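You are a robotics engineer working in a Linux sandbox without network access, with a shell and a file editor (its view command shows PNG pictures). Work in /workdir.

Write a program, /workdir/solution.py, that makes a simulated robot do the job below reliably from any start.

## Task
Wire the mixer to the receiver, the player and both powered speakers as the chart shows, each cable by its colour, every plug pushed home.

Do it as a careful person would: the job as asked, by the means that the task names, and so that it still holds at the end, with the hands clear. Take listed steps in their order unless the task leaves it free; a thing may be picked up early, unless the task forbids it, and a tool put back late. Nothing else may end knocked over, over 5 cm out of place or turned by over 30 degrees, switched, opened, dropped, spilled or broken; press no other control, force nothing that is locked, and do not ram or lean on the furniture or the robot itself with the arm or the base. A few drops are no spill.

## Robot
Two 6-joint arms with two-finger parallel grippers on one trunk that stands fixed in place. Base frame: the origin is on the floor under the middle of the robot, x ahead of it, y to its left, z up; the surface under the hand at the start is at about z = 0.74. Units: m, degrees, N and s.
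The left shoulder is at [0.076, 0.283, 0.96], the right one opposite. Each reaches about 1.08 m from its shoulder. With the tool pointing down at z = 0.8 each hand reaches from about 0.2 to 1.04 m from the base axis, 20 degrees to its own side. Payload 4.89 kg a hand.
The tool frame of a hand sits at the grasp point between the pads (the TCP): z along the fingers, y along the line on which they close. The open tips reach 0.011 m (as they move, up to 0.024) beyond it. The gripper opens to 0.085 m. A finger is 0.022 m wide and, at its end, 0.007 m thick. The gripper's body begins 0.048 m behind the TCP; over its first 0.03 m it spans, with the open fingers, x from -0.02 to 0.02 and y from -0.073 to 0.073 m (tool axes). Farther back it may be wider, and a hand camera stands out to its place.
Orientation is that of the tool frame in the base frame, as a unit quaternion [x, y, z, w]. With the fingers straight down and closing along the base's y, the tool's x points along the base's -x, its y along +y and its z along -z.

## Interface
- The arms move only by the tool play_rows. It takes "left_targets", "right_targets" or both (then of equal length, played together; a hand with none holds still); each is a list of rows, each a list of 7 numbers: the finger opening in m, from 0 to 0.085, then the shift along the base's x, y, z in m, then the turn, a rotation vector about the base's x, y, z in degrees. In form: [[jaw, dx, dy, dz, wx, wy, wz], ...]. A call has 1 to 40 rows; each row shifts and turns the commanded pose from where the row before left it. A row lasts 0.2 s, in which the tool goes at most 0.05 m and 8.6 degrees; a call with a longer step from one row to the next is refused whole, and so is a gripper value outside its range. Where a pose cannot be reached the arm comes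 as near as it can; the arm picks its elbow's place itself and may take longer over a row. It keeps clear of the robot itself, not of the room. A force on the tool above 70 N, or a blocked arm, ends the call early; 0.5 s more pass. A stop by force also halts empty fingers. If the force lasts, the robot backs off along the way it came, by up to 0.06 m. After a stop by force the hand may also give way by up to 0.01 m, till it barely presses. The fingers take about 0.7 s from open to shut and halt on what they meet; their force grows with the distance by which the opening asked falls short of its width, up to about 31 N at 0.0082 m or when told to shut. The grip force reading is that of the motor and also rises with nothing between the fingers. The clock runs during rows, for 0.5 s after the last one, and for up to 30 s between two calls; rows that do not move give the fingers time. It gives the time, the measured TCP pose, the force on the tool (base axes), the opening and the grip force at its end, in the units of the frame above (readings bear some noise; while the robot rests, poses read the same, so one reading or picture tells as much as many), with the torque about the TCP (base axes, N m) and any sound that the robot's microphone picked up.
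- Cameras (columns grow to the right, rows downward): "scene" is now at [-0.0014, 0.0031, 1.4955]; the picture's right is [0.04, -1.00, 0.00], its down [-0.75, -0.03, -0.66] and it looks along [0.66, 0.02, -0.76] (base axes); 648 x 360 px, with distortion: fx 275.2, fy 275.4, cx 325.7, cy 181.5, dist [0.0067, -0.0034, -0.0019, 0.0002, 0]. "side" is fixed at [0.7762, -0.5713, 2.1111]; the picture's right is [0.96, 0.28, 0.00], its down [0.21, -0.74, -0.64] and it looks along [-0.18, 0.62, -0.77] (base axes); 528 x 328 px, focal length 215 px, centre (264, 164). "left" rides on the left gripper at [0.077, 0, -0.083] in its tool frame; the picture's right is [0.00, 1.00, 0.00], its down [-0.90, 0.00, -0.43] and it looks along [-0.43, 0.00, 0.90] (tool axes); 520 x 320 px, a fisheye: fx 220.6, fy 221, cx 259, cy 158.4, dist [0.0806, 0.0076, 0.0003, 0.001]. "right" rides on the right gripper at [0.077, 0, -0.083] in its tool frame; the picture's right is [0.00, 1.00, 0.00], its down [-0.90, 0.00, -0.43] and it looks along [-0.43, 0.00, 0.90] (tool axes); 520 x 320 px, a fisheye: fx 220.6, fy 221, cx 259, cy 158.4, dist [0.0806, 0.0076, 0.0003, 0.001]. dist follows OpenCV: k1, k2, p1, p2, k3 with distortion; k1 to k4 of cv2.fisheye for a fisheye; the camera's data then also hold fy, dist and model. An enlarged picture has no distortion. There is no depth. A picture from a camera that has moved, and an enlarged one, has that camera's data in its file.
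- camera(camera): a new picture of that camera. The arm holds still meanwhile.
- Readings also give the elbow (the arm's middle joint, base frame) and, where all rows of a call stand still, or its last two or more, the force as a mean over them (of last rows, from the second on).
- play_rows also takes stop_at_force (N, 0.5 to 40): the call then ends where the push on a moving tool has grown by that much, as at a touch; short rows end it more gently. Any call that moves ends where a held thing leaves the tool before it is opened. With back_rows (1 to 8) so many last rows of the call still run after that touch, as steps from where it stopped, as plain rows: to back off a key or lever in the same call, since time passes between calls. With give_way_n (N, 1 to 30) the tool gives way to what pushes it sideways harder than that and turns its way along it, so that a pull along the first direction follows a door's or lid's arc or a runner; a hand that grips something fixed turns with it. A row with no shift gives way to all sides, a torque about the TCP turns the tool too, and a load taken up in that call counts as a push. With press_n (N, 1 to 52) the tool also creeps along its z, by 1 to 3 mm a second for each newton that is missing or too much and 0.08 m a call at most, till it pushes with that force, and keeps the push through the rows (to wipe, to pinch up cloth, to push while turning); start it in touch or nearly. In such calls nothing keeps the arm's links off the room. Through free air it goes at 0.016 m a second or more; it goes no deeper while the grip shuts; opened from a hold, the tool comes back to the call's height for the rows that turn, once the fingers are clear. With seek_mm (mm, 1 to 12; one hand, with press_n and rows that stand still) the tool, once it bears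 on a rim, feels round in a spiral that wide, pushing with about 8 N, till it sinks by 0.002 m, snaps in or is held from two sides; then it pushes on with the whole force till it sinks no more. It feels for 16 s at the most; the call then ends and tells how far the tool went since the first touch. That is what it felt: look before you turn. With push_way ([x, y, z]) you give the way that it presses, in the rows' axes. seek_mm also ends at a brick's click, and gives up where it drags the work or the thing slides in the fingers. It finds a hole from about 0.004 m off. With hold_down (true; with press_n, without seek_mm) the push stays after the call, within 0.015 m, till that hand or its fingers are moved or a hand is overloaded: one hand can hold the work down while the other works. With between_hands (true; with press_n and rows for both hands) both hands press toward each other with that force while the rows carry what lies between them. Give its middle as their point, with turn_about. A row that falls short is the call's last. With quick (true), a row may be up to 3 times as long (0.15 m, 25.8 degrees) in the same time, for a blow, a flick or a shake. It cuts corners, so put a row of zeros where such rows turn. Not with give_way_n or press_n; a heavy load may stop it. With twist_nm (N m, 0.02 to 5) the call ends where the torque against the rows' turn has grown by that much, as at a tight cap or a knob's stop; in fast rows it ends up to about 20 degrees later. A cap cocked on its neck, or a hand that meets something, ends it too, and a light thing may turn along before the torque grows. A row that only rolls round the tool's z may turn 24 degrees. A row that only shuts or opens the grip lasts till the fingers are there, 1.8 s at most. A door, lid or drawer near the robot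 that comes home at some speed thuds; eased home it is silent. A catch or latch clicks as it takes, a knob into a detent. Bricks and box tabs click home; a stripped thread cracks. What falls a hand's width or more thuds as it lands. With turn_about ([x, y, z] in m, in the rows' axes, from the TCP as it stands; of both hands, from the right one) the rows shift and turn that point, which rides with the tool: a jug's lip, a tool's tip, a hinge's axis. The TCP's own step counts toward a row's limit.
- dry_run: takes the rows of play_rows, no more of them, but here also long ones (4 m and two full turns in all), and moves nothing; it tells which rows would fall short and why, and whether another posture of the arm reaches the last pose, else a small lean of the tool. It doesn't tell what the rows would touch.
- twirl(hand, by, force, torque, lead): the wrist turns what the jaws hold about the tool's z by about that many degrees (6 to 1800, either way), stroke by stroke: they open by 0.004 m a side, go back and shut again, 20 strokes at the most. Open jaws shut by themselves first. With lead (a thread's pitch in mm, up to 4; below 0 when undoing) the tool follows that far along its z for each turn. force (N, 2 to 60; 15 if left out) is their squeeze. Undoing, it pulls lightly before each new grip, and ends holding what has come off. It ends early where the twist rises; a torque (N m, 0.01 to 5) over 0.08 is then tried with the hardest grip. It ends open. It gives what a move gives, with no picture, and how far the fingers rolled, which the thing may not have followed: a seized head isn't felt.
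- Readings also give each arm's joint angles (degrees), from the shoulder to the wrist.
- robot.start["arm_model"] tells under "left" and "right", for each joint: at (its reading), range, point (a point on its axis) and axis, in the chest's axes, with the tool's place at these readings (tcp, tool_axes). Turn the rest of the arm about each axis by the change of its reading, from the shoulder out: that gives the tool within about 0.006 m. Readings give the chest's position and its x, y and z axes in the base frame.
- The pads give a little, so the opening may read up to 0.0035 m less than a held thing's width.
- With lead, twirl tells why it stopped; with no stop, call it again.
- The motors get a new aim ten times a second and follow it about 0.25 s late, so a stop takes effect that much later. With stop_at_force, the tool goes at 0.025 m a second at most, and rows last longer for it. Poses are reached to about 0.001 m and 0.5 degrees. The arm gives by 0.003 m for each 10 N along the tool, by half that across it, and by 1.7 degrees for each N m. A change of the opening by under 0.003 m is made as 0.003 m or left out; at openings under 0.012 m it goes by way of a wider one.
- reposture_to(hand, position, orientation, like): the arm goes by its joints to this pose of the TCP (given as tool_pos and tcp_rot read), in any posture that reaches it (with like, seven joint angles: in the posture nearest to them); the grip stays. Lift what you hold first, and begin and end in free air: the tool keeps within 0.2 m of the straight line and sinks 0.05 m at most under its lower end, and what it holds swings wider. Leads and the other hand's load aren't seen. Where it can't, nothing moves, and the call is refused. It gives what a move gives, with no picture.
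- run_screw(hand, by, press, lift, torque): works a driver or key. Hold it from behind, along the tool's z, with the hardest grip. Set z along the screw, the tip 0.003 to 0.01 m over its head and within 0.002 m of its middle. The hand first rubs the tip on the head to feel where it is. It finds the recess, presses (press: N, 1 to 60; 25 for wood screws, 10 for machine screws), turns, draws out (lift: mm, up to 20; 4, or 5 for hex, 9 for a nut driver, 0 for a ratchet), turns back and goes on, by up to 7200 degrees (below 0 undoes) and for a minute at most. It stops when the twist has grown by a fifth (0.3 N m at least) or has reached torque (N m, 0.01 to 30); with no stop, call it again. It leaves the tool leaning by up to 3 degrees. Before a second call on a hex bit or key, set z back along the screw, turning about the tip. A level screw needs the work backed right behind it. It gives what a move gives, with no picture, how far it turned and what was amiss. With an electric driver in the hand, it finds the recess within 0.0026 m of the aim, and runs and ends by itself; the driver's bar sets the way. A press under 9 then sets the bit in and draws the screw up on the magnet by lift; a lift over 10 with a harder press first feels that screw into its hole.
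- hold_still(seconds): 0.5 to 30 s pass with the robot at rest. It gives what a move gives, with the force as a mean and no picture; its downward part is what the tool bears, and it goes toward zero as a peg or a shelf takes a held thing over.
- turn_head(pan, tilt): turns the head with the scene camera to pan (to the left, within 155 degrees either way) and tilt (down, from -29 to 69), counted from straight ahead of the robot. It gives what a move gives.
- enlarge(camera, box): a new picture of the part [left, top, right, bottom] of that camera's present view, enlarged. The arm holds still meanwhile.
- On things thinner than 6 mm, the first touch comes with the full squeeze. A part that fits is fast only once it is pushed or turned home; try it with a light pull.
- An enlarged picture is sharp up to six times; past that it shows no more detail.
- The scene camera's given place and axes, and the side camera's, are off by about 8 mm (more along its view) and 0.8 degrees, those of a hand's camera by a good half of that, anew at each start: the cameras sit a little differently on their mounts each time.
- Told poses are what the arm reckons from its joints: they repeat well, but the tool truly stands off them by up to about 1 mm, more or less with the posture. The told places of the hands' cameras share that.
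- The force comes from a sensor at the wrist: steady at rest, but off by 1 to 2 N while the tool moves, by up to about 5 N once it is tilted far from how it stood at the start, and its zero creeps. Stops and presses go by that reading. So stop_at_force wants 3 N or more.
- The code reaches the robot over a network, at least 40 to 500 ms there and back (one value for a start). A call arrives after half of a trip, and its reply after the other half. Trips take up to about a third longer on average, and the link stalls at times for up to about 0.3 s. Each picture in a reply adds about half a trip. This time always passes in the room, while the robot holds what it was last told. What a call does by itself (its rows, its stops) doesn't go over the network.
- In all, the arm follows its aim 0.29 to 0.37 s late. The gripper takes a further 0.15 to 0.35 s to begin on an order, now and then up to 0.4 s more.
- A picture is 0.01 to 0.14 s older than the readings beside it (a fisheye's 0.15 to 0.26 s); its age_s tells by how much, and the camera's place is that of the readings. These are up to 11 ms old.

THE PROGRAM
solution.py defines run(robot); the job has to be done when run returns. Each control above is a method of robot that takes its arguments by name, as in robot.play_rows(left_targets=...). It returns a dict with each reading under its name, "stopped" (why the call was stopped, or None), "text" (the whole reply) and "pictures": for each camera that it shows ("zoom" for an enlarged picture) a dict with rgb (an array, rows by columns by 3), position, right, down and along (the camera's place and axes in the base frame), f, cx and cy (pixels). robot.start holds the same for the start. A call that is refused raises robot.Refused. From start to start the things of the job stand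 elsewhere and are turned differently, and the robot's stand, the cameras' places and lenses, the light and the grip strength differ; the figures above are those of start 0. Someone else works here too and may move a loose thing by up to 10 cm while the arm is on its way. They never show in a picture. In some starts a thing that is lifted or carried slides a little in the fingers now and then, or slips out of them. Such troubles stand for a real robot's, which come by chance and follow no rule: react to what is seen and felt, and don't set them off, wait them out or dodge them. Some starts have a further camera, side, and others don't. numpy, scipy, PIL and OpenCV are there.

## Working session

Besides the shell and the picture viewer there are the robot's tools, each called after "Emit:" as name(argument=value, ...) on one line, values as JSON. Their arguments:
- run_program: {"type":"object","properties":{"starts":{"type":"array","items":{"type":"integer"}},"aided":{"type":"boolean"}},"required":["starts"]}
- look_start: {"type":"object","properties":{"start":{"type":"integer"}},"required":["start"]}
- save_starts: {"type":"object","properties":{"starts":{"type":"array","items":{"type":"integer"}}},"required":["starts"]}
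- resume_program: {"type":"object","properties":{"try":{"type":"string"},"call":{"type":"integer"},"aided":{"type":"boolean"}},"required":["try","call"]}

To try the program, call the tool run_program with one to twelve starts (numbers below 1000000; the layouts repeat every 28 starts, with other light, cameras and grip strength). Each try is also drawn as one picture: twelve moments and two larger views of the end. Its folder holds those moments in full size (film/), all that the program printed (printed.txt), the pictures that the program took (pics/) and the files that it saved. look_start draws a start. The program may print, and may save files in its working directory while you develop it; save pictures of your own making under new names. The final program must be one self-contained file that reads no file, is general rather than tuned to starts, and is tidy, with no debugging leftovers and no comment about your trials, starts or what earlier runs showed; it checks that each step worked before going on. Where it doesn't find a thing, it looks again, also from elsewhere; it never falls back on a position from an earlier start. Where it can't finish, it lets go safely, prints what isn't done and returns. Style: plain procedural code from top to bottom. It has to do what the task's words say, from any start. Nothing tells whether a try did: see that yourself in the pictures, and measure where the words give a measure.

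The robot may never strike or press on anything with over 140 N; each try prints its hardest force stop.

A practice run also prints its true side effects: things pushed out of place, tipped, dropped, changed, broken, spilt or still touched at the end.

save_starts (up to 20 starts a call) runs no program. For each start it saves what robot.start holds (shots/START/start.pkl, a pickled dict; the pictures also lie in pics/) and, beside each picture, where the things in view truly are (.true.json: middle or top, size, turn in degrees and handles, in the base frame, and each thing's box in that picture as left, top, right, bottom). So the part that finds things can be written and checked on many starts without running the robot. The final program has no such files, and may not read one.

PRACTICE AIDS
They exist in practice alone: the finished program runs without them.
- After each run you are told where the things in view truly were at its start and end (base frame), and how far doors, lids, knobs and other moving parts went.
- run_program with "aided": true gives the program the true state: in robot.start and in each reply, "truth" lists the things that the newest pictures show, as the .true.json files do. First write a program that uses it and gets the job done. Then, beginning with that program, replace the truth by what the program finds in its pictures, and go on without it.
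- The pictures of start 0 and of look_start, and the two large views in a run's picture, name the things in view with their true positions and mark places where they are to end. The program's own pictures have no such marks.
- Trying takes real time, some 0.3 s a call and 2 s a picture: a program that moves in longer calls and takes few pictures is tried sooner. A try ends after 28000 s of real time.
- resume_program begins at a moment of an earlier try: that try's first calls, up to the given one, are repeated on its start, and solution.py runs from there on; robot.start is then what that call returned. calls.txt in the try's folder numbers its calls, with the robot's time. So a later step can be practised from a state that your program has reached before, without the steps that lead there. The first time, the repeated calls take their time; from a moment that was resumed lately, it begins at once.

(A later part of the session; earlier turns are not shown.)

```bash
cd /workdir && cat src/b_rig.py | sed -n 1,75p; grep -n "REAL" runs/016*/printed.txt | cut -c1-200
```

```text
# ---------------------------------------------------------------- the equipment

# What the chart shows: for each cable its output socket and its input socket.
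WIRING = {"purple": ("LINE OUT", "LINE 3"), "green": ("OUT B", "MIC 2"), "yellow": ("OUT A", "MIC 1"),
          "white": ("OUT L", "left INPUT"), "orange": ("OUT R", "right INPUT")}
CABLE_LENGTH = {"purple": 0.41, "green": 0.41, "yellow": 0.41, "white": 0.55, "orange": 0.47}

MIXER_HEIGHT = 0.049

# Round marks as inner radius, outer radius and radius of the dark ground about the bright ring.
RINGS = {"xlr": (0.0088, 0.0112, 0.0135), "jack": (0.0037, 0.007, 0.01), "hole": (0.0037, 0.007, 0.0065),
         "knob": (0.0, 0.0055, 0.008)}

# Each device: where to look for it from the mixer, the way its panel faces, its marks and its boxes.
SPEAKER_BOXES = [((0.001, -0.125, -0.105), (0.2, 0.065, 0.265)), ((-0.024, -0.016, 0.068), (0.0, 0.016, 0.1)),
                 ((-0.012, -0.072, 0.068), (0.0, -0.048, 0.1))]
DEVICES = {
    "mixer": {"near": (0, 0, 0), "faces": UP,
              "marks": {"MIC 1": ("xlr", (0, 0.1, 0)), "MIC 2": ("xlr", (0, 0.06, 0)),
                        "LINE 3": ("jack", (0, 0.02, -0.0023)), "LINE 4": ("jack", (0, -0.02, -0.0023)),
                        "OUT L": ("xlr", (0, -0.06, 0)), "OUT R": ("xlr", (0, -0.1, 0)),
                        **{f"knob {k}": ("knob", (-0.05, 0.1 - 0.04 * k, 0.01)) for k in range(6)}},
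              "boxes": [((-0.123, -0.122, -0.05), (0.041, 0.122, -0.003)),
                        ((-0.013, -0.113, -0.01), (0.013, 0.113, -0.001))]},
    "receiver": {"near": (0.145, -0.003, 0.01), "faces": -AHEAD,
                 "marks": {"OUT A": ("xlr", (0, 0.05, 0)), "OUT B": ("xlr", (0, 0, 0))},
                 "boxes": [((0.001, -0.121, -0.06), (0.14, 0.079, 0.035)), ((0.105, -0.121, 0), (0.14, 0.079, 0.2))]},
    "player": {"near": (0.147, -0.083, 0.063), "faces": -AHEAD,
               "marks": {"LINE OUT": ("hole", (0, 0, 0)), "PHONES": ("hole", (0, 0.042, 0))},
               "boxes": [((0.001, -0.028, -0.02), (0.1, 0.138, 0.026))]},
    "left speaker": {"near": (0.2, 0.325, 0.056), "faces": -AHEAD, "boxes": SPEAKER_BOXES,
                     "marks": {"left INPUT": ("xlr", (0, 0, 0)), "left LINK": ("xlr", (0, -0.06, 0))}},
    "right speaker": {"near": (0.2, -0.325, 0.056), "faces": -AHEAD, "boxes": SPEAKER_BOXES,
                      "marks": {"right INPUT": ("xlr", (0, 0, 0)), "right LINK": ("xlr", (0, -0.06, 0))}},
}
MIXER_CONTROLS = np.array([(x, 0.1 - 0.04 * k, 0.003) for x in (-0.05, -0.1, -0.109) for k in range(6)])
HOME_OF = {mark: name for name, device in DEVICES.items() for mark in device["marks"]}


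def device_pose(world, name):
    """Where the device was seen, or else where to look for it."""
    if name in world["devices"]:
        return world["devices"][name]
    return world["devices"]["mixer"] @ make_pose(DEVICES[name]["near"])


def table_height(world):
    return world["devices"]["mixer"][2, 3] - MIXER_HEIGHT


def from_mixer(world, points):
    return carry(np.linalg.inv(world["devices"]["mixer"]), points)


def socket_of(world, name):
    """The middle of a socket's mouth and the way into it."""
    device, pose = DEVICES[HOME_OF[name]], device_pose(world, HOME_OF[name])
    return carry(pose, device["marks"][name][1]), -pose[:3, :3] @ device["faces"]


# ---------------------------------------------------------------- pictures

def read_view(picture, hand, tool):
    """A hand camera's picture with its lens data and the tool pose that it was taken from."""
    return {"rgb": np.asarray(picture["rgb"], np.float32), "hand": hand, "tool": tool,
            "focal": np.array([picture["f"], picture.get("fy", picture["f"])]),
            "centre": np.array([picture["cx"], picture["cy"]]) - 0.5,
            "fisheye": picture["dist"] if picture.get("model") == "fisheye" else None}


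def camera_pose(world, view):
    return view["tool"] @ world["mount"][view["hand"]]

runs/016_start28/printed.txt:2:REAL {'play_rows': (437, 3402), 'enlarge': (182, 341)} 4384 cpu 394
runs/016_start29/printed.txt:2:REAL {'play_rows': (299, 2033), 'enlarge': (135, 261)} 2806 cpu 299
runs/016_start30/printed.txt:2:REAL {'play_rows': (477, 3939), 'enlarge': (201, 400)} 5191 cpu 456
runs/016_start33/printed.txt:2:REAL {'play_rows': (257, 2083), 'enlarge': (114, 226)} 2778 cpu 214
runs/016_start35/printed.txt:2:REAL {'play_rows': (291, 2170), 'enlarge': (128, 231)} 2954 cpu 264
runs/016_start36/printed.txt:2:REAL {'play_rows': (438, 3812), 'enlarge': (207, 371)} 5109 cpu 578
runs/016_start37/printed.txt:2:REAL {'play_rows': (296, 2164), 'enlarge': (127, 231)} 2953 cpu 283
runs/016_start38/printed.txt:2:REAL {'play_rows': (302, 2221), 'enlarge': (135, 264)} 3058 cpu 278
runs/016_start40/printed.txt:2:REAL {'play_rows': (347, 2499), 'enlarge': (146, 278)} 3437 cpu 333
runs/016_start42/printed.txt:2:REAL {'play_rows': (397, 3069), 'enlarge': (169, 333)} 4091 cpu 384
runs/016_start47/printed.txt:2:REAL {'play_rows': (258, 2287), 'enlarge': (120, 276)} 3166 cpu 255
runs/016_start52/printed.txt:2:REAL {'play_rows': (297, 2304), 'enlarge': (127, 254)} 3165 cpu 295
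```

Emit:
run_program(starts=[59,60,62,67,69,71,72,74,76,77,81,83], aided=true)

```text
start 59: the program ran to its end; ended at 1945 s after 506 calls; force stops 0; side effects: none; picture: runs/018_start59/film.png
truly, at the start (base frame, m): white cable middle [0.549, -0.316, 0.743]; white female plug middle [0.502, -0.16, 0.749], turned -178.0 degrees; white male plug middle [0.542, -0.153, 0.749], turned 16.0 degrees; orange cable middle [0.69, -0.347, 0.743]; orange female plug middle [0.643, -0.212, 0.749], turned -173.0 degrees; orange male plug middle [0.684, -0.204, 0.749], turned 22.0 degrees; yellow cable middle [0.636, 0.341, 0.743]; yellow female plug middle [0.611, 0.215, 0.749], turned 30.0 degrees; yellow male plug middle [0.653, 0.214, 0.749], turned 143.0 degrees; green cable middle [0.753, 0.279, 0.743]; green female plug middle [0.709, 0.168, 0.749], turned -9.0 degrees; green male plug middle [0.746, 0.148, 0.749], turned 0.0 degrees; purple cable middle [0.531, 0.389, 0.743]; purple jack plug middle [0.487, 0.259, 0.747], turned 8.0 degrees; purple jack plug middle [0.528, 0.251, 0.747], turned 155.0 degrees; demo mixer right output middle [0.577, -0.07, 0.78], slid to -0.0 (shut 0.0, open 0.0)
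truly, at the end (base frame, m): white cable middle [0.662, 0.169, 0.825]; white female plug middle [0.577, -0.029, 0.8], turned -3.0 degrees; white male plug middle [0.766, 0.355, 0.844], turned 88.0 degrees; orange cable middle [0.6, -0.217, 0.817]; orange female plug middle [0.578, -0.071, 0.801], turned 3.0 degrees; orange male plug middle [0.766, -0.295, 0.844], turned -88.0 degrees; yellow cable middle [0.566, 0.073, 0.824]; yellow female plug middle [0.711, 0.077, 0.8], turned -88.0 degrees; yellow male plug middle [0.578, 0.13, 0.8], turned 178.0 degrees; green cable middle [0.571, 0.05, 0.83]; green female plug middle [0.711, 0.027, 0.799], turned 91.0 degrees; green male plug middle [0.577, 0.09, 0.8], turned -55.0 degrees; purple cable middle [0.571, -0.041, 0.829]; purple jack plug middle [0.577, 0.05, 0.791], turned -180.0 degrees; purple jack plug middle [0.72, -0.053, 0.852], turned 90.0 degrees
truly, parts that move: demo mixer right output slides from 0 (shut) to 0 (open) mm: -0 at the start, -0 to -0 on the way, -0 at the end; demo mixer channel one socket slides from 0 (shut) to 0 (open) mm: -0 at the start, -0 to -0 on the way, -0 at the end; right demo speaker input slides from 0 (shut) to 0 (open) mm: 0 at the start, 0 to 0 on the way, -0 at the end; right demo speaker link output slides from 0 (shut) to 0 (open) mm: 0 at the start, 0 to 0 on the way, 0 at the end; demo mixer channel two socket slides from 0 (shut) to 0 (open) mm: -0 at the start, -0 to -0 on the way, -0 at the end; demo mixer left output slides from 0 (shut) to 0 (open) mm: -0 at the start, -0 to -0 on the way, -0 at the end; receiver output a slides from 0 (shut) to 0 (open) mm: 0 at the start, 0 to 0 on the way, 0 at the end; left demo speaker link output slides from 0 (shut)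 to 0 (open) mm: 0 at the start, 0 to 0 on the way, 0 at the end
All ten plugs are home.
REAL {'play_rows': (352, 3192), 'enlarge': (154, 370)} 4071 cpu 360

start 60: the program ran to its end; ended at 3398 s after 848 calls; force stops 2, the hardest at 74 N; side effects: none; picture: runs/018_start60/film.png
truly, at the start (base frame, m): white cable middle [0.674, -0.211, 0.745]; white female plug middle [0.637, -0.053, 0.749], turned -3.0 degrees; white male plug middle [0.683, -0.048, 0.75], turned -1.0 degrees; orange cable middle [0.715, -0.064, 0.743]; orange female plug middle [0.765, 0.07, 0.749], turned 145.0 degrees; orange male plug middle [0.801, 0.05, 0.749], turned -21.0 degrees; yellow cable middle [0.766, 0.448, 0.743]; yellow female plug middle [0.711, 0.331, 0.749], turned 17.0 degrees; yellow male plug middle [0.752, 0.32, 0.749], turned 129.0 degrees; green cable middle [0.832, 0.399, 0.743]; green female plug middle [0.815, 0.272, 0.749], turned 47.0 degrees; green male plug middle [0.857, 0.273, 0.749], turned 151.0 degrees; purple cable middle [0.545, 0.475, 0.743]; purple jack plug middle [0.596, 0.347, 0.747], turned 153.0 degrees; purple jack plug middle [0.632, 0.368, 0.747], turned -159.0 degrees; demo mixer right output middle [0.677, 0.03, 0.78], slid to -0.0 (shut 0.0, open 0.0)
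truly, at the end (base frame, m): white cable middle [0.699, 0.295, 0.798]; white female plug middle [0.677, 0.072, 0.801], turned 0.0 degrees; white male plug middle [0.866, 0.454, 0.844], turned -85.0 degrees; orange cable middle [0.701, -0.116, 0.814]; orange female plug middle [0.678, 0.03, 0.8], turned 3.0 degrees; orange male plug middle [0.866, -0.195, 0.845], turned -89.0 degrees; yellow cable middle [0.779, 0.199, 0.85]; yellow female plug middle [0.81, 0.176, 0.801], turned -84.0 degrees; yellow male plug middle [0.677, 0.23, 0.8], turned 180.0 degrees; green cable middle [0.776, 0.185, 0.863]; green female plug middle [0.811, 0.127, 0.798], turned 90.0 degrees; green male plug middle [0.678, 0.191, 0.8], turned -117.0 degrees; purple cable middle [0.703, 0.202, 0.818]; purple jack plug middle [0.677, 0.15, 0.791], turned -179.0 degrees; purple jack plug middle [0.704, 0.393, 0.755], turned 180.0 degrees
truly, parts that move: demo mixer right output slides from 0 (shut) to 0 (open) mm: -0 at the start, -0 to -0 on the way, -0 at the end; demo mixer channel two socket slides from 0 (shut) to 0 (open) mm: -0 at the start, -0 to -0 on the way, -0 at the end; right demo speaker input slides from 0 (shut) to 0 (open) mm: 0 at the start, 0 to 0 on the way, -0 at the end; right demo speaker link output slides from 0 (shut) to 0 (open) mm: 0 at the start, 0 to 0 on the way, 0 at the end; demo mixer left output slides from 0 (shut) to 0 (open) mm: -0 at the start, -0 to -0 on the way, -0 at the end; demo mixer channel one socket slides from 0 (shut) to 0 (open) mm: -0 at the start, -0 to -0 on the way, -0 at the end; receiver output a slides from 0 (shut) to 0 (open) mm: 0 at the start, 0 to 0 on the way, 0 at the end; left demo speaker link output slides from 0 (shut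) to 0 (open) mm: 0 at the start, 0 to 0 on the way, 0 at the end
Not done: purple cable to LINE OUT
REAL {'play_rows': (585, 5266), 'enlarge': (263, 607)} 6769 cpu 793

start 62: the program ran to its end; ended at 1498 s after 415 calls; force stops 0; side effects: none; picture: runs/018_start62/film.png
truly, at the start (base frame, m): white cable middle [0.795, -0.278, 0.743]; white female plug middle [0.822, -0.142, 0.749], turned -177.0 degrees; white male plug middle [0.861, -0.13, 0.749], turned 130.0 degrees; orange cable middle [0.896, -0.358, 0.743]; orange female plug middle [0.851, -0.226, 0.749], turned -167.0 degrees; orange male plug middle [0.89, -0.212, 0.749], turned 126.0 degrees; yellow cable middle [0.729, 0.308, 0.746]; yellow female plug middle [0.756, 0.183, 0.749], turned 17.0 degrees; yellow male plug middle [0.797, 0.198, 0.749], turned 24.0 degrees; green cable middle [0.854, 0.254, 0.743]; green female plug middle [0.873, 0.127, 0.749], turned 61.0 degrees; green male plug middle [0.913, 0.14, 0.749], turned 165.0 degrees; purple cable middle [0.696, 0.323, 0.744]; purple jack plug middle [0.67, 0.189, 0.747], turned 177.0 degrees; purple jack plug middle [0.703, 0.187, 0.747], turned 176.0 degrees; demo mixer right output middle [0.727, -0.12, 0.78], slid to -0.0 (shut 0.0, open 0.0)
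truly, at the end (base frame, m): white cable middle [0.756, 0.114, 0.815]; white female plug middle [0.727, -0.08, 0.8], turned 51.0 degrees; white male plug middle [0.916, 0.305, 0.845], turned -89.0 degrees; orange cable middle [0.749, -0.263, 0.817]; orange female plug middle [0.727, -0.12, 0.8], turned -14.0 degrees; orange male plug middle [0.916, -0.346, 0.845], turned -93.0 degrees; yellow cable middle [0.738, 0.103, 0.808]; yellow female plug middle [0.861, 0.027, 0.799], turned -91.0 degrees; yellow male plug middle [0.727, 0.079, 0.8], turned -9.0 degrees; green cable middle [0.757, -0.042, 0.855]; green female plug middle [0.861, -0.023, 0.799], turned 91.0 degrees; green male plug middle [0.728, 0.04, 0.8], turned -42.0 degrees; purple cable middle [0.745, -0.079, 0.894]; purple jack plug middle [0.727, 0.0, 0.791], turned 173.0 degrees; purple jack plug middle [0.87, -0.103, 0.852], turned 90.0 degrees
truly, parts that move: demo mixer right output slides from 0 (shut) to 0 (open) mm: -0 at the start, -0 to -0 on the way, -0 at the end; right demo speaker input slides from 0 (shut) to 0 (open) mm: 0 at the start, 0 to 0 on the way, -0 at the end; right demo speaker link output slides from 0 (shut) to 0 (open) mm: 0 at the start, 0 to 0 on the way, 0 at the end; demo mixer left output slides from 0 (shut) to 0 (open) mm: -0 at the start, -0 to -0 on the way, -0 at the end; demo mixer channel two socket slides from 0 (shut) to 0 (open) mm: -0 at the start, -0 to -0 on the way, -0 at the end; left demo speaker link output slides from 0 (shut) to 0 (open) mm: 0 at the start, 0 to 0 on the way, -0 at the end; left demo speaker input slides from 0 (shut) to 0 (open) mm: 0 at the start, 0 to 0 on the way, 0 at the end; receiver output b slides from 0 (shut) to 0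 (open) mm: 0 at the start, 0 to 0 on the way, 0 at the end
All ten plugs are home.
REAL {'play_rows': (295, 2568), 'enlarge': (120, 282)} 3171 cpu 241

start 67: the program ran to its end; ended at 3269 s after 1135 calls; force stops 0; side effects: none; picture: runs/018_start67/film.png
truly, at the start (base frame, m): white cable middle [0.706, -0.351, 0.743]; white female plug middle [0.677, -0.19, 0.749], turned 176.0 degrees; white male plug middle [0.718, -0.188, 0.749], turned 10.0 degrees; orange cable middle [0.811, -0.316, 0.743]; orange female plug middle [0.765, -0.18, 0.749], turned -174.0 degrees; orange male plug middle [0.806, -0.173, 0.749], turned 21.0 degrees; yellow cable middle [0.805, 0.257, 0.743]; yellow female plug middle [0.76, 0.137, 0.749], turned 19.0 degrees; yellow male plug middle [0.801, 0.129, 0.749], turned 135.0 degrees; green cable middle [0.848, 0.277, 0.745]; green female plug middle [0.862, 0.157, 0.749], turned 13.0 degrees; green male plug middle [0.903, 0.159, 0.749], turned 24.0 degrees; purple cable middle [0.663, 0.331, 0.743]; purple jack plug middle [0.562, 0.237, 0.747], turned -20.0 degrees; purple jack plug middle [0.595, 0.211, 0.747], turned 127.0 degrees; demo mixer channel one socket middle [0.677, 0.13, 0.78], slid to -0.0 (shut 0.0, open 0.0)
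truly, at the end (base frame, m): white cable middle [0.716, 0.17, 0.829]; white female plug middle [0.677, -0.03, 0.8], turned 125.0 degrees; white male plug middle [0.866, 0.354, 0.845], turned -88.0 degrees; orange cable middle [0.811, -0.316, 0.743]; orange female plug middle [0.766, -0.18, 0.749], turned -173.0 degrees; orange male plug middle [0.805, -0.173, 0.749], turned 18.0 degrees; yellow cable middle [0.733, 0.161, 0.782]; yellow female plug middle [0.811, 0.078, 0.799], turned -122.0 degrees; yellow male plug middle [0.676, 0.129, 0.8], turned -169.0 degrees; green cable middle [0.787, 0.064, 0.758]; green female plug middle [0.811, 0.027, 0.798], turned 91.0 degrees; green male plug middle [0.898, 0.175, 0.749], turned 43.0 degrees; purple cable middle [0.71, -0.038, 0.813]; purple jack plug middle [0.677, 0.05, 0.792], turned -159.0 degrees; purple jack plug middle [0.82, -0.053, 0.852], turned -88.0 degrees
truly, parts that move: demo mixer channel one socket slides from 0 (shut) to 0 (open) mm: -0 at the start, -0 to -0 on the way, -0 at the end; demo mixer right output slides from 0 (shut) to 0 (open) mm: -0 at the start, -0 to -0 on the way, -0 at the end; right demo speaker input slides from 0 (shut) to 0 (open) mm: 0 at the start, 0 to 0 on the way, 0 at the end; right demo speaker link output slides from 0 (shut) to 0 (open) mm: 0 at the start, 0 to 0 on the way, 0 at the end; demo mixer left output slides from 0 (shut) to 0 (open) mm: -0 at the start, -0 to -0 on the way, -0 at the end; demo mixer channel two socket slides from 0 (shut) to 0 (open) mm: -0 at the start, -0 to -0 on the way, -0 at the end; receiver output a slides from 0 (shut) to 0 (open) mm: 0 at the start, 0 to 0 on the way, -0 at the end; left demo speaker link output slides from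 0 (shut) to 0 (open) mm: 0 at the start, 0 to 0 on the way, 0 at the end
Not done: green cable to MIC 2, orange cable to OUT R, orange cable to right INPUT
REAL {'play_rows': (944, 6776), 'enlarge': (191, 378)} 7765 cpu 495

start 69: the program ran to its end; ended at 1746 s after 431 calls; force stops 0; side effects: none; picture: runs/018_start69/film.png
truly, at the start (base frame, m): white cable middle [0.583, -0.287, 0.743]; white female plug middle [0.538, -0.13, 0.749], turned -178.0 degrees; white male plug middle [0.579, -0.124, 0.749], turned 16.0 degrees; orange cable middle [0.763, -0.212, 0.743]; orange female plug middle [0.717, -0.076, 0.749], turned -174.0 degrees; orange male plug middle [0.758, -0.069, 0.749], turned 21.0 degrees; yellow cable middle [0.65, 0.431, 0.743]; yellow female plug middle [0.656, 0.302, 0.749], turned 123.0 degrees; yellow male plug middle [0.696, 0.312, 0.749], turned 178.0 degrees; green cable middle [0.798, 0.305, 0.743]; green female plug middle [0.842, 0.203, 0.749], turned 26.0 degrees; green male plug middle [0.884, 0.209, 0.749], turned 36.0 degrees; purple cable middle [0.574, 0.428, 0.743]; purple jack plug middle [0.548, 0.293, 0.747], turned 14.0 degrees; purple jack plug middle [0.59, 0.291, 0.747], turned 158.0 degrees; left demo speaker input middle [0.836, 0.405, 0.845], slid to 0.0 (shut 0.0, open 0.0)
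truly, at the end (base frame, m): white cable middle [0.649, 0.226, 0.874]; white female plug middle [0.627, 0.021, 0.8], turned 14.0 degrees; white male plug middle [0.816, 0.405, 0.845], turned -87.0 degrees; orange cable middle [0.648, -0.168, 0.826]; orange female plug middle [0.627, -0.02, 0.8], turned -7.0 degrees; orange male plug middle [0.816, -0.245, 0.846], turned -93.0 degrees; yellow cable middle [0.623, 0.11, 0.821]; yellow female plug middle [0.761, 0.127, 0.799], turned -87.0 degrees; yellow male plug middle [0.627, 0.18, 0.8], turned 164.0 degrees; green cable middle [0.619, 0.153, 0.815]; green female plug middle [0.76, 0.079, 0.798], turned 87.0 degrees; green male plug middle [0.628, 0.14, 0.8], turned -91.0 degrees; purple cable middle [0.629, 0.007, 0.825]; purple jack plug middle [0.77, -0.003, 0.852], turned -90.0 degrees; purple jack plug middle [0.627, 0.1, 0.791], turned 176.0 degrees
truly, parts that move: left demo speaker input slides from 0 (shut) to 0 (open) mm: 0 at the start, 0 to 0 on the way, -0 at the end; demo mixer channel one socket slides from 0 (shut) to 0 (open) mm: -0 at the start, -0 to -0 on the way, -0 at the end; right demo speaker input slides from 0 (shut) to 0 (open) mm: 0 at the start, 0 to 0 on the way, -0 at the end; right demo speaker link output slides from 0 (shut) to 0 (open) mm: 0 at the start, 0 to 0 on the way, 0 at the end; demo mixer left output slides from 0 (shut) to 0 (open) mm: -0 at the start, -0 to -0 on the way, -0 at the end; demo mixer channel two socket slides from 0 (shut) to 0 (open) mm: -0 at the start, -0 to -0 on the way, -0 at the end; receiver output a slides from 0 (shut) to 0 (open) mm: 0 at the start, 0 to 0 on the way, 0 at the end; left demo speaker link output slides from 0 (shut) to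 0 (open) mm: 0 at the start, 0 to 0 on the way, 0 at the end
All ten plugs are home.
REAL {'play_rows': (305, 3046), 'enlarge': (126, 321)} 3722 cpu 255

start 71: the program ran to its end; ended at 2013 s after 524 calls; force stops 0; side effects: none; picture: runs/018_start71/film.png
truly, at the start (base frame, m): white cable middle [0.644, -0.264, 0.743]; white female plug middle [0.607, -0.106, 0.749], turned 178.0 degrees; white male plug middle [0.648, -0.101, 0.749], turned 13.0 degrees; orange cable middle [0.7, -0.353, 0.744]; orange female plug middle [0.695, -0.236, 0.749], turned -163.0 degrees; orange male plug middle [0.731, -0.214, 0.749], turned 171.0 degrees; yellow cable middle [0.638, 0.189, 0.743]; yellow female plug middle [0.622, 0.061, 0.749], turned 147.0 degrees; yellow male plug middle [0.663, 0.064, 0.749], turned 172.0 degrees; green cable middle [0.581, 0.278, 0.743]; green female plug middle [0.561, 0.151, 0.749], turned 34.0 degrees; green male plug middle [0.602, 0.151, 0.749], turned 172.0 degrees; purple cable middle [0.503, 0.341, 0.743]; purple jack plug middle [0.475, 0.206, 0.747], turned 15.0 degrees; purple jack plug middle [0.517, 0.204, 0.747], turned 162.0 degrees; demo mixer channel one socket middle [0.527, 0.08, 0.78], slid to -0.0 (shut 0.0, open 0.0)
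truly, at the end (base frame, m): white cable middle [0.627, 0.098, 0.817]; white female plug middle [0.528, -0.079, 0.8], turned -28.0 degrees; white male plug middle [0.716, 0.305, 0.845], turned -91.0 degrees; orange cable middle [0.572, -0.232, 0.795]; orange female plug middle [0.527, -0.119, 0.8], turned 96.0 degrees; orange male plug middle [0.716, -0.345, 0.845], turned -88.0 degrees; yellow cable middle [0.514, 0.051, 0.816]; yellow female plug middle [0.661, 0.027, 0.8], turned 78.0 degrees; yellow male plug middle [0.527, 0.079, 0.8], turned 116.0 degrees; green cable middle [0.511, 0.011, 0.82]; green female plug middle [0.661, -0.023, 0.799], turned 95.0 degrees; green male plug middle [0.527, 0.04, 0.8], turned 113.0 degrees; purple cable middle [0.52, -0.088, 0.832]; purple jack plug middle [0.527, 0.0, 0.791], turned -177.0 degrees; purple jack plug middle [0.67, -0.103, 0.852], turned 90.0 degrees
truly, parts that move: demo mixer channel one socket slides from 0 (shut) to 0 (open) mm: -0 at the start, -0 to -0 on the way, -0 at the end; demo mixer right output slides from 0 (shut) to 0 (open) mm: -0 at the start, -0 to -0 on the way, -0 at the end; right demo speaker input slides from 0 (shut) to 0 (open) mm: 0 at the start, 0 to 0 on the way, -0 at the end; right demo speaker link output slides from 0 (shut) to 0 (open) mm: 0 at the start, 0 to 0 on the way, 0 at the end; demo mixer left output slides from 0 (shut) to 0 (open) mm: -0 at the start, -0 to -0 on the way, -0 at the end; demo mixer channel two socket slides from 0 (shut) to 0 (open) mm: -0 at the start, -0 to -0 on the way, -0 at the end; receiver output a slides from 0 (shut) to 0 (open) mm: 0 at the start, 0 to 0 on the way, 0 at the end; left demo speaker link output slides from 0 (shut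) to 0 (open) mm: 0 at the start, 0 to 0 on the way, 0 at the end
All ten plugs are home.
REAL {'play_rows': (374, 3238), 'enlarge': (150, 323)} 3944 cpu 312

start 72: the program ran to its end; ended at 1915 s after 483 calls; force stops 0; side effects: none; picture: runs/018_start72/film.png
truly, at the start (base frame, m): white cable middle [0.551, -0.263, 0.743]; white female plug middle [0.604, -0.108, 0.749], turned -26.0 degrees; white male plug middle [0.642, -0.127, 0.749], turned -25.0 degrees; orange cable middle [0.781, -0.242, 0.743]; orange female plug middle [0.791, -0.099, 0.749], turned 164.0 degrees; orange male plug middle [0.832, -0.108, 0.749], turned -1.0 degrees; yellow cable middle [0.689, 0.394, 0.745]; yellow female plug middle [0.707, 0.267, 0.749], turned -164.0 degrees; yellow male plug middle [0.746, 0.28, 0.749], turned -165.0 degrees; green cable middle [0.861, 0.333, 0.743]; green female plug middle [0.847, 0.222, 0.749], turned -3.0 degrees; green male plug middle [0.887, 0.207, 0.749], turned 12.0 degrees; purple cable middle [0.63, 0.419, 0.745]; purple jack plug middle [0.562, 0.3, 0.747], turned 157.0 degrees; purple jack plug middle [0.596, 0.287, 0.747], turned 159.0 degrees; demo mixer right output middle [0.677, -0.02, 0.78], slid to -0.0 (shut 0.0, open 0.0)
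truly, at the end (base frame, m): white cable middle [0.697, 0.223, 0.881]; white female plug middle [0.678, 0.021, 0.8], turned 31.0 degrees; white male plug middle [0.865, 0.404, 0.846], turned -87.0 degrees; orange cable middle [0.701, -0.165, 0.8]; orange female plug middle [0.677, -0.02, 0.8], turned -5.0 degrees; orange male plug middle [0.866, -0.245, 0.845], turned -92.0 degrees; yellow cable middle [0.674, 0.114, 0.838]; yellow female plug middle [0.811, 0.128, 0.799], turned 88.0 degrees; yellow male plug middle [0.677, 0.182, 0.8], turned 179.0 degrees; green cable middle [0.712, 0.048, 0.844]; green female plug middle [0.811, 0.077, 0.798], turned 94.0 degrees; green male plug middle [0.678, 0.139, 0.801], turned -58.0 degrees; purple cable middle [0.704, 0.092, 0.823]; purple jack plug middle [0.82, -0.003, 0.852], turned -90.0 degrees; purple jack plug middle [0.677, 0.1, 0.791], turned 172.0 degrees
truly, parts that move: demo mixer right output slides from 0 (shut) to 0 (open) mm: -0 at the start, -0 to -0 on the way, -0 at the end; demo mixer channel one socket slides from 0 (shut) to 0 (open) mm: -0 at the start, -0 to -0 on the way, -0 at the end; right demo speaker input slides from 0 (shut) to 0 (open) mm: 0 at the start, 0 to 0 on the way, 0 at the end; right demo speaker link output slides from 0 (shut) to 0 (open) mm: 0 at the start, 0 to 0 on the way, 0 at the end; demo mixer left output slides from 0 (shut) to 0 (open) mm: -0 at the start, -0 to -0 on the way, -0 at the end; demo mixer channel two socket slides from 0 (shut) to 0 (open) mm: -0 at the start, -0 to -0 on the way, -0 at the end; receiver output a slides from 0 (shut) to 0 (open) mm: 0 at the start, 0 to 0 on the way, 0 at the end; left demo speaker link output slides from 0 (shut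) to 0 (open) mm: 0 at the start, 0 to 0 on the way, 0 at the end
All ten plugs are home.
REAL {'play_rows': (335, 3250), 'enlarge': (148, 349)} 4021 cpu 312

start 74: the program ran to its end; ended at 1692 s after 448 calls; force stops 0; side effects: none; picture: runs/018_start74/film.png
truly, at the start (base frame, m): white cable middle [0.512, -0.324, 0.743]; white female plug middle [0.531, -0.162, 0.749], turned 159.0 degrees; white male plug middle [0.571, -0.172, 0.749], turned -7.0 degrees; orange cable middle [0.74, -0.21, 0.743]; orange female plug middle [0.797, -0.079, 0.749], turned 145.0 degrees; orange male plug middle [0.832, -0.101, 0.749], turned -20.0 degrees; yellow cable middle [0.682, 0.429, 0.743]; yellow female plug middle [0.65, 0.304, 0.749], turned 28.0 degrees; yellow male plug middle [0.692, 0.301, 0.749], turned 140.0 degrees; green cable middle [0.809, 0.347, 0.743]; green female plug middle [0.781, 0.234, 0.749], turned -5.0 degrees; green male plug middle [0.819, 0.216, 0.749], turned 1.0 degrees; purple cable middle [0.571, 0.454, 0.743]; purple jack plug middle [0.561, 0.317, 0.747], turned 23.0 degrees; purple jack plug middle [0.603, 0.321, 0.747], turned 170.0 degrees; demo mixer channel one socket middle [0.627, 0.18, 0.78], slid to -0.0 (shut 0.0, open 0.0)
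truly, at the end (base frame, m): white cable middle [0.668, 0.199, 0.823]; white female plug middle [0.627, 0.02, 0.8], turned 50.0 degrees; white male plug middle [0.816, 0.405, 0.845], turned -85.0 degrees; orange cable middle [0.661, -0.158, 0.811]; orange female plug middle [0.628, -0.021, 0.8], turned 42.0 degrees; orange male plug middle [0.816, -0.245, 0.845], turned -90.0 degrees; yellow cable middle [0.674, 0.103, 0.876]; yellow female plug middle [0.761, 0.127, 0.799], turned -91.0 degrees; yellow male plug middle [0.628, 0.18, 0.8], turned -173.0 degrees; green cable middle [0.678, 0.077, 0.875]; green female plug middle [0.761, 0.078, 0.799], turned 86.0 degrees; green male plug middle [0.627, 0.14, 0.8], turned 151.0 degrees; purple cable middle [0.645, 0.073, 0.84]; purple jack plug middle [0.627, 0.1, 0.791], turned 177.0 degrees; purple jack plug middle [0.77, -0.003, 0.852], turned 90.0 degrees
truly, parts that move: demo mixer channel one socket slides from 0 (shut) to 0 (open) mm: -0 at the start, -0 to -0 on the way, -0 at the end; demo mixer right output slides from 0 (shut) to 0 (open) mm: -0 at the start, -0 to -0 on the way, -0 at the end; right demo speaker input slides from 0 (shut) to 0 (open) mm: 0 at the start, 0 to 0 on the way, -0 at the end; right demo speaker link output slides from 0 (shut) to 0 (open) mm: 0 at the start, 0 to 0 on the way, 0 at the end; demo mixer left output slides from 0 (shut) to 0 (open) mm: -0 at the start, -0 to -0 on the way, -0 at the end; demo mixer channel two socket slides from 0 (shut) to 0 (open) mm: -0 at the start, -0 to -0 on the way, -0 at the end; receiver output a slides from 0 (shut) to 0 (open) mm: 0 at the start, 0 to 0 on the way, -0 at the end; left demo speaker link output slides from 0 (shut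) to 0 (open) mm: 0 at the start, 0 to 0 on the way, -0 at the end
All ten plugs are home.
REAL {'play_rows': (322, 3095), 'enlarge': (126, 300)} 3780 cpu 269

start 76: the program ran to its end; ended at 1675 s after 416 calls; force stops 0; side effects: none; picture: runs/018_start76/film.png
truly, at the start (base frame, m): white cable middle [0.572, -0.245, 0.743]; white female plug middle [0.553, -0.083, 0.749], turned 173.0 degrees; white male plug middle [0.594, -0.083, 0.749], turned 7.0 degrees; orange cable middle [0.734, -0.22, 0.743]; orange female plug middle [0.71, -0.079, 0.749], turned 178.0 degrees; orange male plug middle [0.752, -0.078, 0.749], turned 13.0 degrees; yellow cable middle [0.682, 0.484, 0.743]; yellow female plug middle [0.664, 0.357, 0.749], turned 33.0 degrees; yellow male plug middle [0.705, 0.357, 0.749], turned 146.0 degrees; green cable middle [0.775, 0.361, 0.743]; green female plug middle [0.709, 0.251, 0.749], turned 24.0 degrees; green male plug middle [0.748, 0.236, 0.749], turned 127.0 degrees; purple cable middle [0.488, 0.473, 0.743]; purple jack plug middle [0.485, 0.336, 0.747], turned 26.0 degrees; purple jack plug middle [0.527, 0.342, 0.747], turned 173.0 degrees; demo mixer channel one socket middle [0.627, 0.23, 0.78], slid to -0.0 (shut 0.0, open 0.0)
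truly, at the end (base frame, m): white cable middle [0.641, 0.275, 0.848]; white female plug middle [0.628, 0.071, 0.8], turned -25.0 degrees; white male plug middle [0.816, 0.454, 0.845], turned -87.0 degrees; orange cable middle [0.659, -0.11, 0.807]; orange female plug middle [0.628, 0.029, 0.8], turned 43.0 degrees; orange male plug middle [0.816, -0.196, 0.844], turned 67.0 degrees; yellow cable middle [0.672, 0.151, 0.87]; yellow female plug middle [0.761, 0.177, 0.799], turned -91.0 degrees; yellow male plug middle [0.628, 0.23, 0.8], turned -180.0 degrees; green cable middle [0.681, 0.116, 0.87]; green female plug middle [0.761, 0.126, 0.798], turned 93.0 degrees; green male plug middle [0.627, 0.19, 0.8], turned -148.0 degrees; purple cable middle [0.618, 0.063, 0.872]; purple jack plug middle [0.627, 0.15, 0.791], turned -176.0 degrees; purple jack plug middle [0.77, 0.047, 0.852], turned 90.0 degrees
truly, parts that move: demo mixer channel one socket slides from 0 (shut) to 0 (open) mm: -0 at the start, -0 to -0 on the way, -0 at the end; demo mixer channel two socket slides from 0 (shut) to 0 (open) mm: -0 at the start, -0 to -0 on the way, -0 at the end; right demo speaker input slides from 0 (shut) to 0 (open) mm: 0 at the start, 0 to 0 on the way, -0 at the end; right demo speaker link output slides from 0 (shut) to 0 (open) mm: 0 at the start, 0 to 0 on the way, 0 at the end; demo mixer left output slides from 0 (shut) to 0 (open) mm: -0 at the start, -0 to -0 on the way, -0 at the end; left demo speaker link output slides from 0 (shut) to 0 (open) mm: 0 at the start, 0 to 0 on the way, 0 at the end; left demo speaker input slides from 0 (shut) to 0 (open) mm: 0 at the start, 0 to 0 on the way, 0 at the end; receiver output b slides from 0 (shut) to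 0 (open) mm: 0 at the start, 0 to 0 on the way, 0 at the end
All ten plugs are home.
REAL {'play_rows': (296, 3190), 'enlarge': (120, 317)} 3885 cpu 254

start 77: the program ran to its end; ended at 2313 s after 641 calls; force stops 0; side effects: none; picture: runs/018_start77/film.png
truly, at the start (base frame, m): white cable middle [0.496, -0.358, 0.743]; white female plug middle [0.575, -0.215, 0.749], turned -35.0 degrees; white male plug middle [0.608, -0.24, 0.749], turned -35.0 degrees; orange cable middle [0.793, -0.392, 0.743]; orange female plug middle [0.738, -0.267, 0.749], turned -157.0 degrees; orange male plug middle [0.775, -0.247, 0.749], turned 176.0 degrees; yellow cable middle [0.675, 0.328, 0.745]; yellow female plug middle [0.66, 0.202, 0.749], turned 0.0 degrees; yellow male plug middle [0.701, 0.201, 0.749], turned 4.0 degrees; green cable middle [0.802, 0.254, 0.743]; green female plug middle [0.776, 0.129, 0.749], turned 14.0 degrees; green male plug middle [0.817, 0.126, 0.749], turned 145.0 degrees; purple cable middle [0.603, 0.296, 0.748]; purple jack plug middle [0.532, 0.181, 0.747], turned -24.0 degrees; purple jack plug middle [0.561, 0.165, 0.747], turned -23.0 degrees; left demo speaker input middle [0.836, 0.305, 0.845], slid to 0.0 (shut 0.0, open 0.0)
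truly, at the end (base frame, m): white cable middle [0.63, 0.128, 0.833]; white female plug middle [0.626, -0.078, 0.801], turned -13.0 degrees; white male plug middle [0.816, 0.303, 0.845], turned -85.0 degrees; orange cable middle [0.657, -0.255, 0.803]; orange female plug middle [0.627, -0.12, 0.8], turned 36.0 degrees; orange male plug middle [0.816, -0.345, 0.845], turned -92.0 degrees; yellow cable middle [0.639, 0.1, 0.806]; yellow female plug middle [0.761, 0.027, 0.799], turned -110.0 degrees; yellow male plug middle [0.627, 0.08, 0.8], turned 5.0 degrees; green cable middle [0.681, 0.004, 0.819]; green female plug middle [0.761, -0.024, 0.798], turned 92.0 degrees; green male plug middle [0.628, 0.04, 0.8], turned -77.0 degrees; purple cable middle [0.638, -0.059, 0.881]; purple jack plug middle [0.627, 0.0, 0.793], turned -164.0 degrees; purple jack plug middle [0.77, -0.103, 0.852], turned 90.0 degrees
truly, parts that move: left demo speaker input slides from 0 (shut) to 0 (open) mm: 0 at the start, 0 to 0 on the way, 0 at the end; demo mixer right output slides from 0 (shut) to 0 (open) mm: -0 at the start, -0 to -0 on the way, -0 at the end; right demo speaker input slides from 0 (shut) to 0 (open) mm: 0 at the start, 0 to 0 on the way, 0 at the end; right demo speaker link output slides from 0 (shut) to 0 (open) mm: 0 at the start, 0 to 0 on the way, 0 at the end; demo mixer left output slides from 0 (shut) to 0 (open) mm: -0 at the start, -0 to -0 on the way, -0 at the end; demo mixer channel two socket slides from 0 (shut) to 0 (open) mm: -0 at the start, -0 to -0 on the way, -0 at the end; receiver output a slides from 0 (shut) to 0 (open) mm: 0 at the start, 0 to 0 on the way, 0 at the end; left demo speaker link output slides from 0 (shut) to 0 (open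) mm: 0 at the start, 0 to 0 on the way, 0 at the end
All ten plugs are home.
REAL {'play_rows': (456, 3884), 'enlarge': (185, 394)} 4874 cpu 474

start 81: the program ran to its end; ended at 1469 s after 402 calls; force stops 0; side effects: none; picture: runs/018_start81/film.png
truly, at the start (base frame, m): white cable middle [0.527, -0.243, 0.743]; white female plug middle [0.609, -0.102, 0.749], turned 135.0 degrees; white male plug middle [0.642, -0.127, 0.749], turned -32.0 degrees; orange cable middle [0.69, -0.2, 0.743]; orange female plug middle [0.74, -0.065, 0.749], turned 148.0 degrees; orange male plug middle [0.777, -0.085, 0.749], turned -17.0 degrees; yellow cable middle [0.659, 0.393, 0.743]; yellow female plug middle [0.647, 0.265, 0.749], turned 39.0 degrees; yellow male plug middle [0.689, 0.268, 0.749], turned 141.0 degrees; green cable middle [0.802, 0.325, 0.743]; green female plug middle [0.765, 0.207, 0.749], turned -2.0 degrees; green male plug middle [0.804, 0.194, 0.749], turned 34.0 degrees; purple cable middle [0.506, 0.412, 0.743]; purple jack plug middle [0.512, 0.274, 0.747], turned 29.0 degrees; purple jack plug middle [0.553, 0.282, 0.747], turned 176.0 degrees; demo mixer right output middle [0.627, -0.02, 0.78], slid to -0.0 (shut 0.0, open 0.0)
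truly, at the end (base frame, m): white cable middle [0.659, 0.233, 0.836]; white female plug middle [0.627, 0.022, 0.801], turned 47.0 degrees; white male plug middle [0.816, 0.406, 0.846], turned 92.0 degrees; orange cable middle [0.669, -0.15, 0.812]; orange female plug middle [0.628, -0.019, 0.8], turned 92.0 degrees; orange male plug middle [0.816, -0.245, 0.844], turned -87.0 degrees; yellow cable middle [0.637, 0.089, 0.833]; yellow female plug middle [0.761, 0.127, 0.799], turned -90.0 degrees; yellow male plug middle [0.628, 0.18, 0.8], turned 179.0 degrees; green cable middle [0.626, 0.106, 0.825]; green female plug middle [0.76, 0.079, 0.798], turned 88.0 degrees; green male plug middle [0.627, 0.14, 0.8], turned -72.0 degrees; purple cable middle [0.619, 0.006, 0.826]; purple jack plug middle [0.77, -0.003, 0.852], turned -90.0 degrees; purple jack plug middle [0.627, 0.1, 0.791], turned 178.0 degrees
truly, parts that move: demo mixer right output slides from 0 (shut) to 0 (open) mm: -0 at the start, -0 to -0 on the way, -0 at the end; demo mixer channel one socket slides from 0 (shut) to 0 (open) mm: -0 at the start, -0 to -0 on the way, -0 at the end; right demo speaker input slides from 0 (shut) to 0 (open) mm: 0 at the start, 0 to 0 on the way, 0 at the end; right demo speaker link output slides from 0 (shut) to 0 (open) mm: 0 at the start, 0 to 0 on the way, 0 at the end; demo mixer left output slides from 0 (shut) to 0 (open) mm: -0 at the start, -0 to -0 on the way, -0 at the end; demo mixer channel two socket slides from 0 (shut) to 0 (open) mm: -0 at the start, -0 to -0 on the way, -0 at the end; left demo speaker link output slides from 0 (shut) to 0 (open) mm: 0 at the start, 0 to 0 on the way, 0 at the end; left demo speaker input slides from 0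 (shut) to 0 (open) mm: 0 at the start, 0 to 0 on the way, 0 at the end
All ten plugs are home.
REAL {'play_rows': (279, 2877), 'enlarge': (123, 270)} 3494 cpu 246

start 83: the program ran to its end; ended at 1923 s after 503 calls; force stops 0; side effects: none; picture: runs/018_start83/film.png
truly, at the start (base frame, m): white cable middle [0.654, -0.32, 0.743]; white female plug middle [0.617, -0.161, 0.749], turned 178.0 degrees; white male plug middle [0.658, -0.157, 0.749], turned 14.0 degrees; orange cable middle [0.714, -0.214, 0.743]; orange female plug middle [0.699, -0.071, 0.749], turned 174.0 degrees; orange male plug middle [0.74, -0.073, 0.749], turned 7.0 degrees; yellow cable middle [0.638, 0.384, 0.746]; yellow female plug middle [0.668, 0.257, 0.749], turned -157.0 degrees; yellow male plug middle [0.707, 0.278, 0.749], turned -160.0 degrees; green cable middle [0.739, 0.293, 0.743]; green female plug middle [0.752, 0.165, 0.749], turned 117.0 degrees; green male plug middle [0.793, 0.176, 0.749], turned 164.0 degrees; purple cable middle [0.624, 0.383, 0.746]; purple jack plug middle [0.555, 0.263, 0.747], turned -22.0 degrees; purple jack plug middle [0.606, 0.247, 0.747], turned -40.0 degrees; demo mixer right output middle [0.627, -0.07, 0.78], slid to -0.0 (shut 0.0, open 0.0)
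truly, at the end (base frame, m): white cable middle [0.695, 0.167, 0.839]; white female plug middle [0.627, -0.03, 0.8], turned 71.0 degrees; white male plug middle [0.816, 0.354, 0.844], turned 92.0 degrees; orange cable middle [0.662, -0.206, 0.81]; orange female plug middle [0.628, -0.07, 0.8], turned 63.0 degrees; orange male plug middle [0.816, -0.295, 0.845], turned -89.0 degrees; yellow cable middle [0.635, 0.092, 0.817]; yellow female plug middle [0.761, 0.078, 0.8], turned 84.0 degrees; yellow male plug middle [0.628, 0.13, 0.8], turned 165.0 degrees; green cable middle [0.624, 0.068, 0.826]; green female plug middle [0.761, 0.028, 0.797], turned 90.0 degrees; green male plug middle [0.628, 0.089, 0.801], turned -98.0 degrees; purple cable middle [0.617, -0.039, 0.865]; purple jack plug middle [0.627, 0.05, 0.791], turned -172.0 degrees; purple jack plug middle [0.77, -0.053, 0.852], turned 90.0 degrees
truly, parts that move: demo mixer right output slides from 0 (shut) to 0 (open) mm: -0 at the start, -0 to -0 on the way, -0 at the end; demo mixer channel one socket slides from 0 (shut) to 0 (open) mm: -0 at the start, -0 to -0 on the way, -0 at the end; right demo speaker input slides from 0 (shut) to 0 (open) mm: 0 at the start, 0 to 0 on the way, -0 at the end; right demo speaker link output slides from 0 (shut) to 0 (open) mm: 0 at the start, 0 to 0 on the way, 0 at the end; demo mixer channel two socket slides from 0 (shut) to 0 (open) mm: -0 at the start, -0 to -0 on the way, -0 at the end; receiver output a slides from 0 (shut) to 0 (open) mm: 0 at the start, 0 to 0 on the way, -0 at the end; left demo speaker link output slides from 0 (shut) to 0 (open) mm: 0 at the start, 0 to 0 on the way, 0 at the end; demo mixer left output slides from 0 (shut) to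 0 (open) mm: -0 at the start, -0 to -0 on the way, -0 at the end
All ten plugs are home.
REAL {'play_rows': (351, 3587), 'enlarge': (152, 347)} 4487 cpu 414
```

```bash
cd /workdir && cp -r src src_v018 && python3 tr.py 018/60 | cut -c1-6000
```

```text
== 018_start60 3384s Not done: purple cable to LINE OUT s 
39 DRAG orange R 11.2 60 [.137 -.056 -.04] [.5 .9 .] laid [.115 -.215 -.037] [.5 .86 -.] True s 
58 DRAG orange R 15.2 60 [.094 -.05 -.039] [.5 .9 .1] laid [.062 -.252 -.034] [.77 .64 .07] True s s 
84 GO purple LINE3 L 4.6 46 [-.063 .187 -.042] [.5 -.9 .] snap s 
109 DRAG purple LINEOUT L 27.3 60 [.071 -.179 -.016] [.1 -.6 -.8] pick: not held .0 s NO PLAN s NO PLAN s 
142 DRAG purple LINEOUT L 15.0 60 [.048 .106 -.036] [. 1. -.1] pick: not held .0 s NO PLAN s NO PLAN s f:N f:N 
178 GO green OUTB+MIC2 L 8.4 56 [.139 .117 -.04] [. -1. .] h.44:1° f:f h.43:0° pushed 22 [-13.9 -7.2 -3.4] snap s s s 
233 DRAG green MIC2 L 22.9 60 [.068 -.039 .164] [-.1 -1. .1] touch@241 laid [.144 .206 -.016] [.49 .86 .14] True touch@244 FORCE@247 thud FORCE@249 s s s 
275 DRAG green MIC2 L 52.3 -120 [.084 .154 .036] [.1 1. .2] LEFT-TOOL@281 laid [.113 .163 .08] [.47 .85 .25] False s s s 
310 DRAG green MIC2 L 26.9 -120 [-.008 .191 -.009] [-.9 .2 .3] pick: not held .0 s s s 
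345 DRAG green MIC2 L 30.3 -120 [-.015 .188 -.059] [-.9 .2 -.3] laid [.094 .239 -.042] [-.17 .93 -.32] True s 
365 DRAG green MIC2 L 22.7 60 [.089 -.01 -.04] [-.4 -.9 .] touch@372 laid [-.077 .219 -.031] [-.94 .34 .] True s 
384 GO green MIC2 L 4.2 56 [-.077 .208 -.041] [-1. -.2 -.1] snap s f:m 
414 GO yellow MIC1 L 5.2 56 [.071 .164 -.04] [-.2 -1. .] snap s s s 
453 DRAG yellow OUTA L 17.0 60 [.02 .185 -.083] [. .2 -1.] laid [-.046 .297 -.047] [.04 .24 -.97] True s 
473 GO yellow OUTA L 15.5 66 [-.038 .289 -.04] [-.8 .6 .] touch@481 touch@483 touch@485 bring failed 10.6 True h.25/.47:1° snap s f:N f:N 
507 GO white OUTL+leftINPUT L 6.7 46 [-.01 -.176 -.033] [.5 .9 .1] h.37:0° nr f:m h.36:0° laid [-.035 -.246 -.035] [.5 .86 .] True s f:f 
539 GO white OUTL R 4.0 46 [-.03 -.163 -.04] [.6 .8 .] snap s s 
574 GO white leftINPUT L 8.4 46 [.002 -.273 -.037] [.9 -.3 .1] pushed 22 [-4.6 -3.7 -3.7] snap s f:m 
606 GO orange OUTR R 3.9 46 [.05 -.231 -.04] [.7 .7 .] snap s 
634 GO orange rightINPUT L 5.6 56 [.147 -.235 -.04] [1. .2 .] snap doubt OUT B .35 3.6 review OUT B .45 3.2 doubt OUT A .34 .7 s 
699 GO green PRESS+OUTB R 10.6 56 [.156 -.003 .01] [1. -. .] rocked [11.2 -.6 -.3] s s 
755 ASIDE purple LINEOUT L 9.3 -114 [.052 .162 -.042] [. 1. .] LEFT-TOOL@761 laid [.032 .213 .039] [-.05 1. -.] False s 
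774 DRAG purple LINEOUT R 22.6 60 [.062 .13 -.042] [.1 1. .] touch@781 laid [.132 .241 -.034] [.76 .65 .] True s s s 
809 DRAG purple LINEOUT L 20.9 90 [.167 .095 -.045] [.8 .5 -.2] touch@815 laid [.061 .309 -.043] [.48 .84 -.23] True
```

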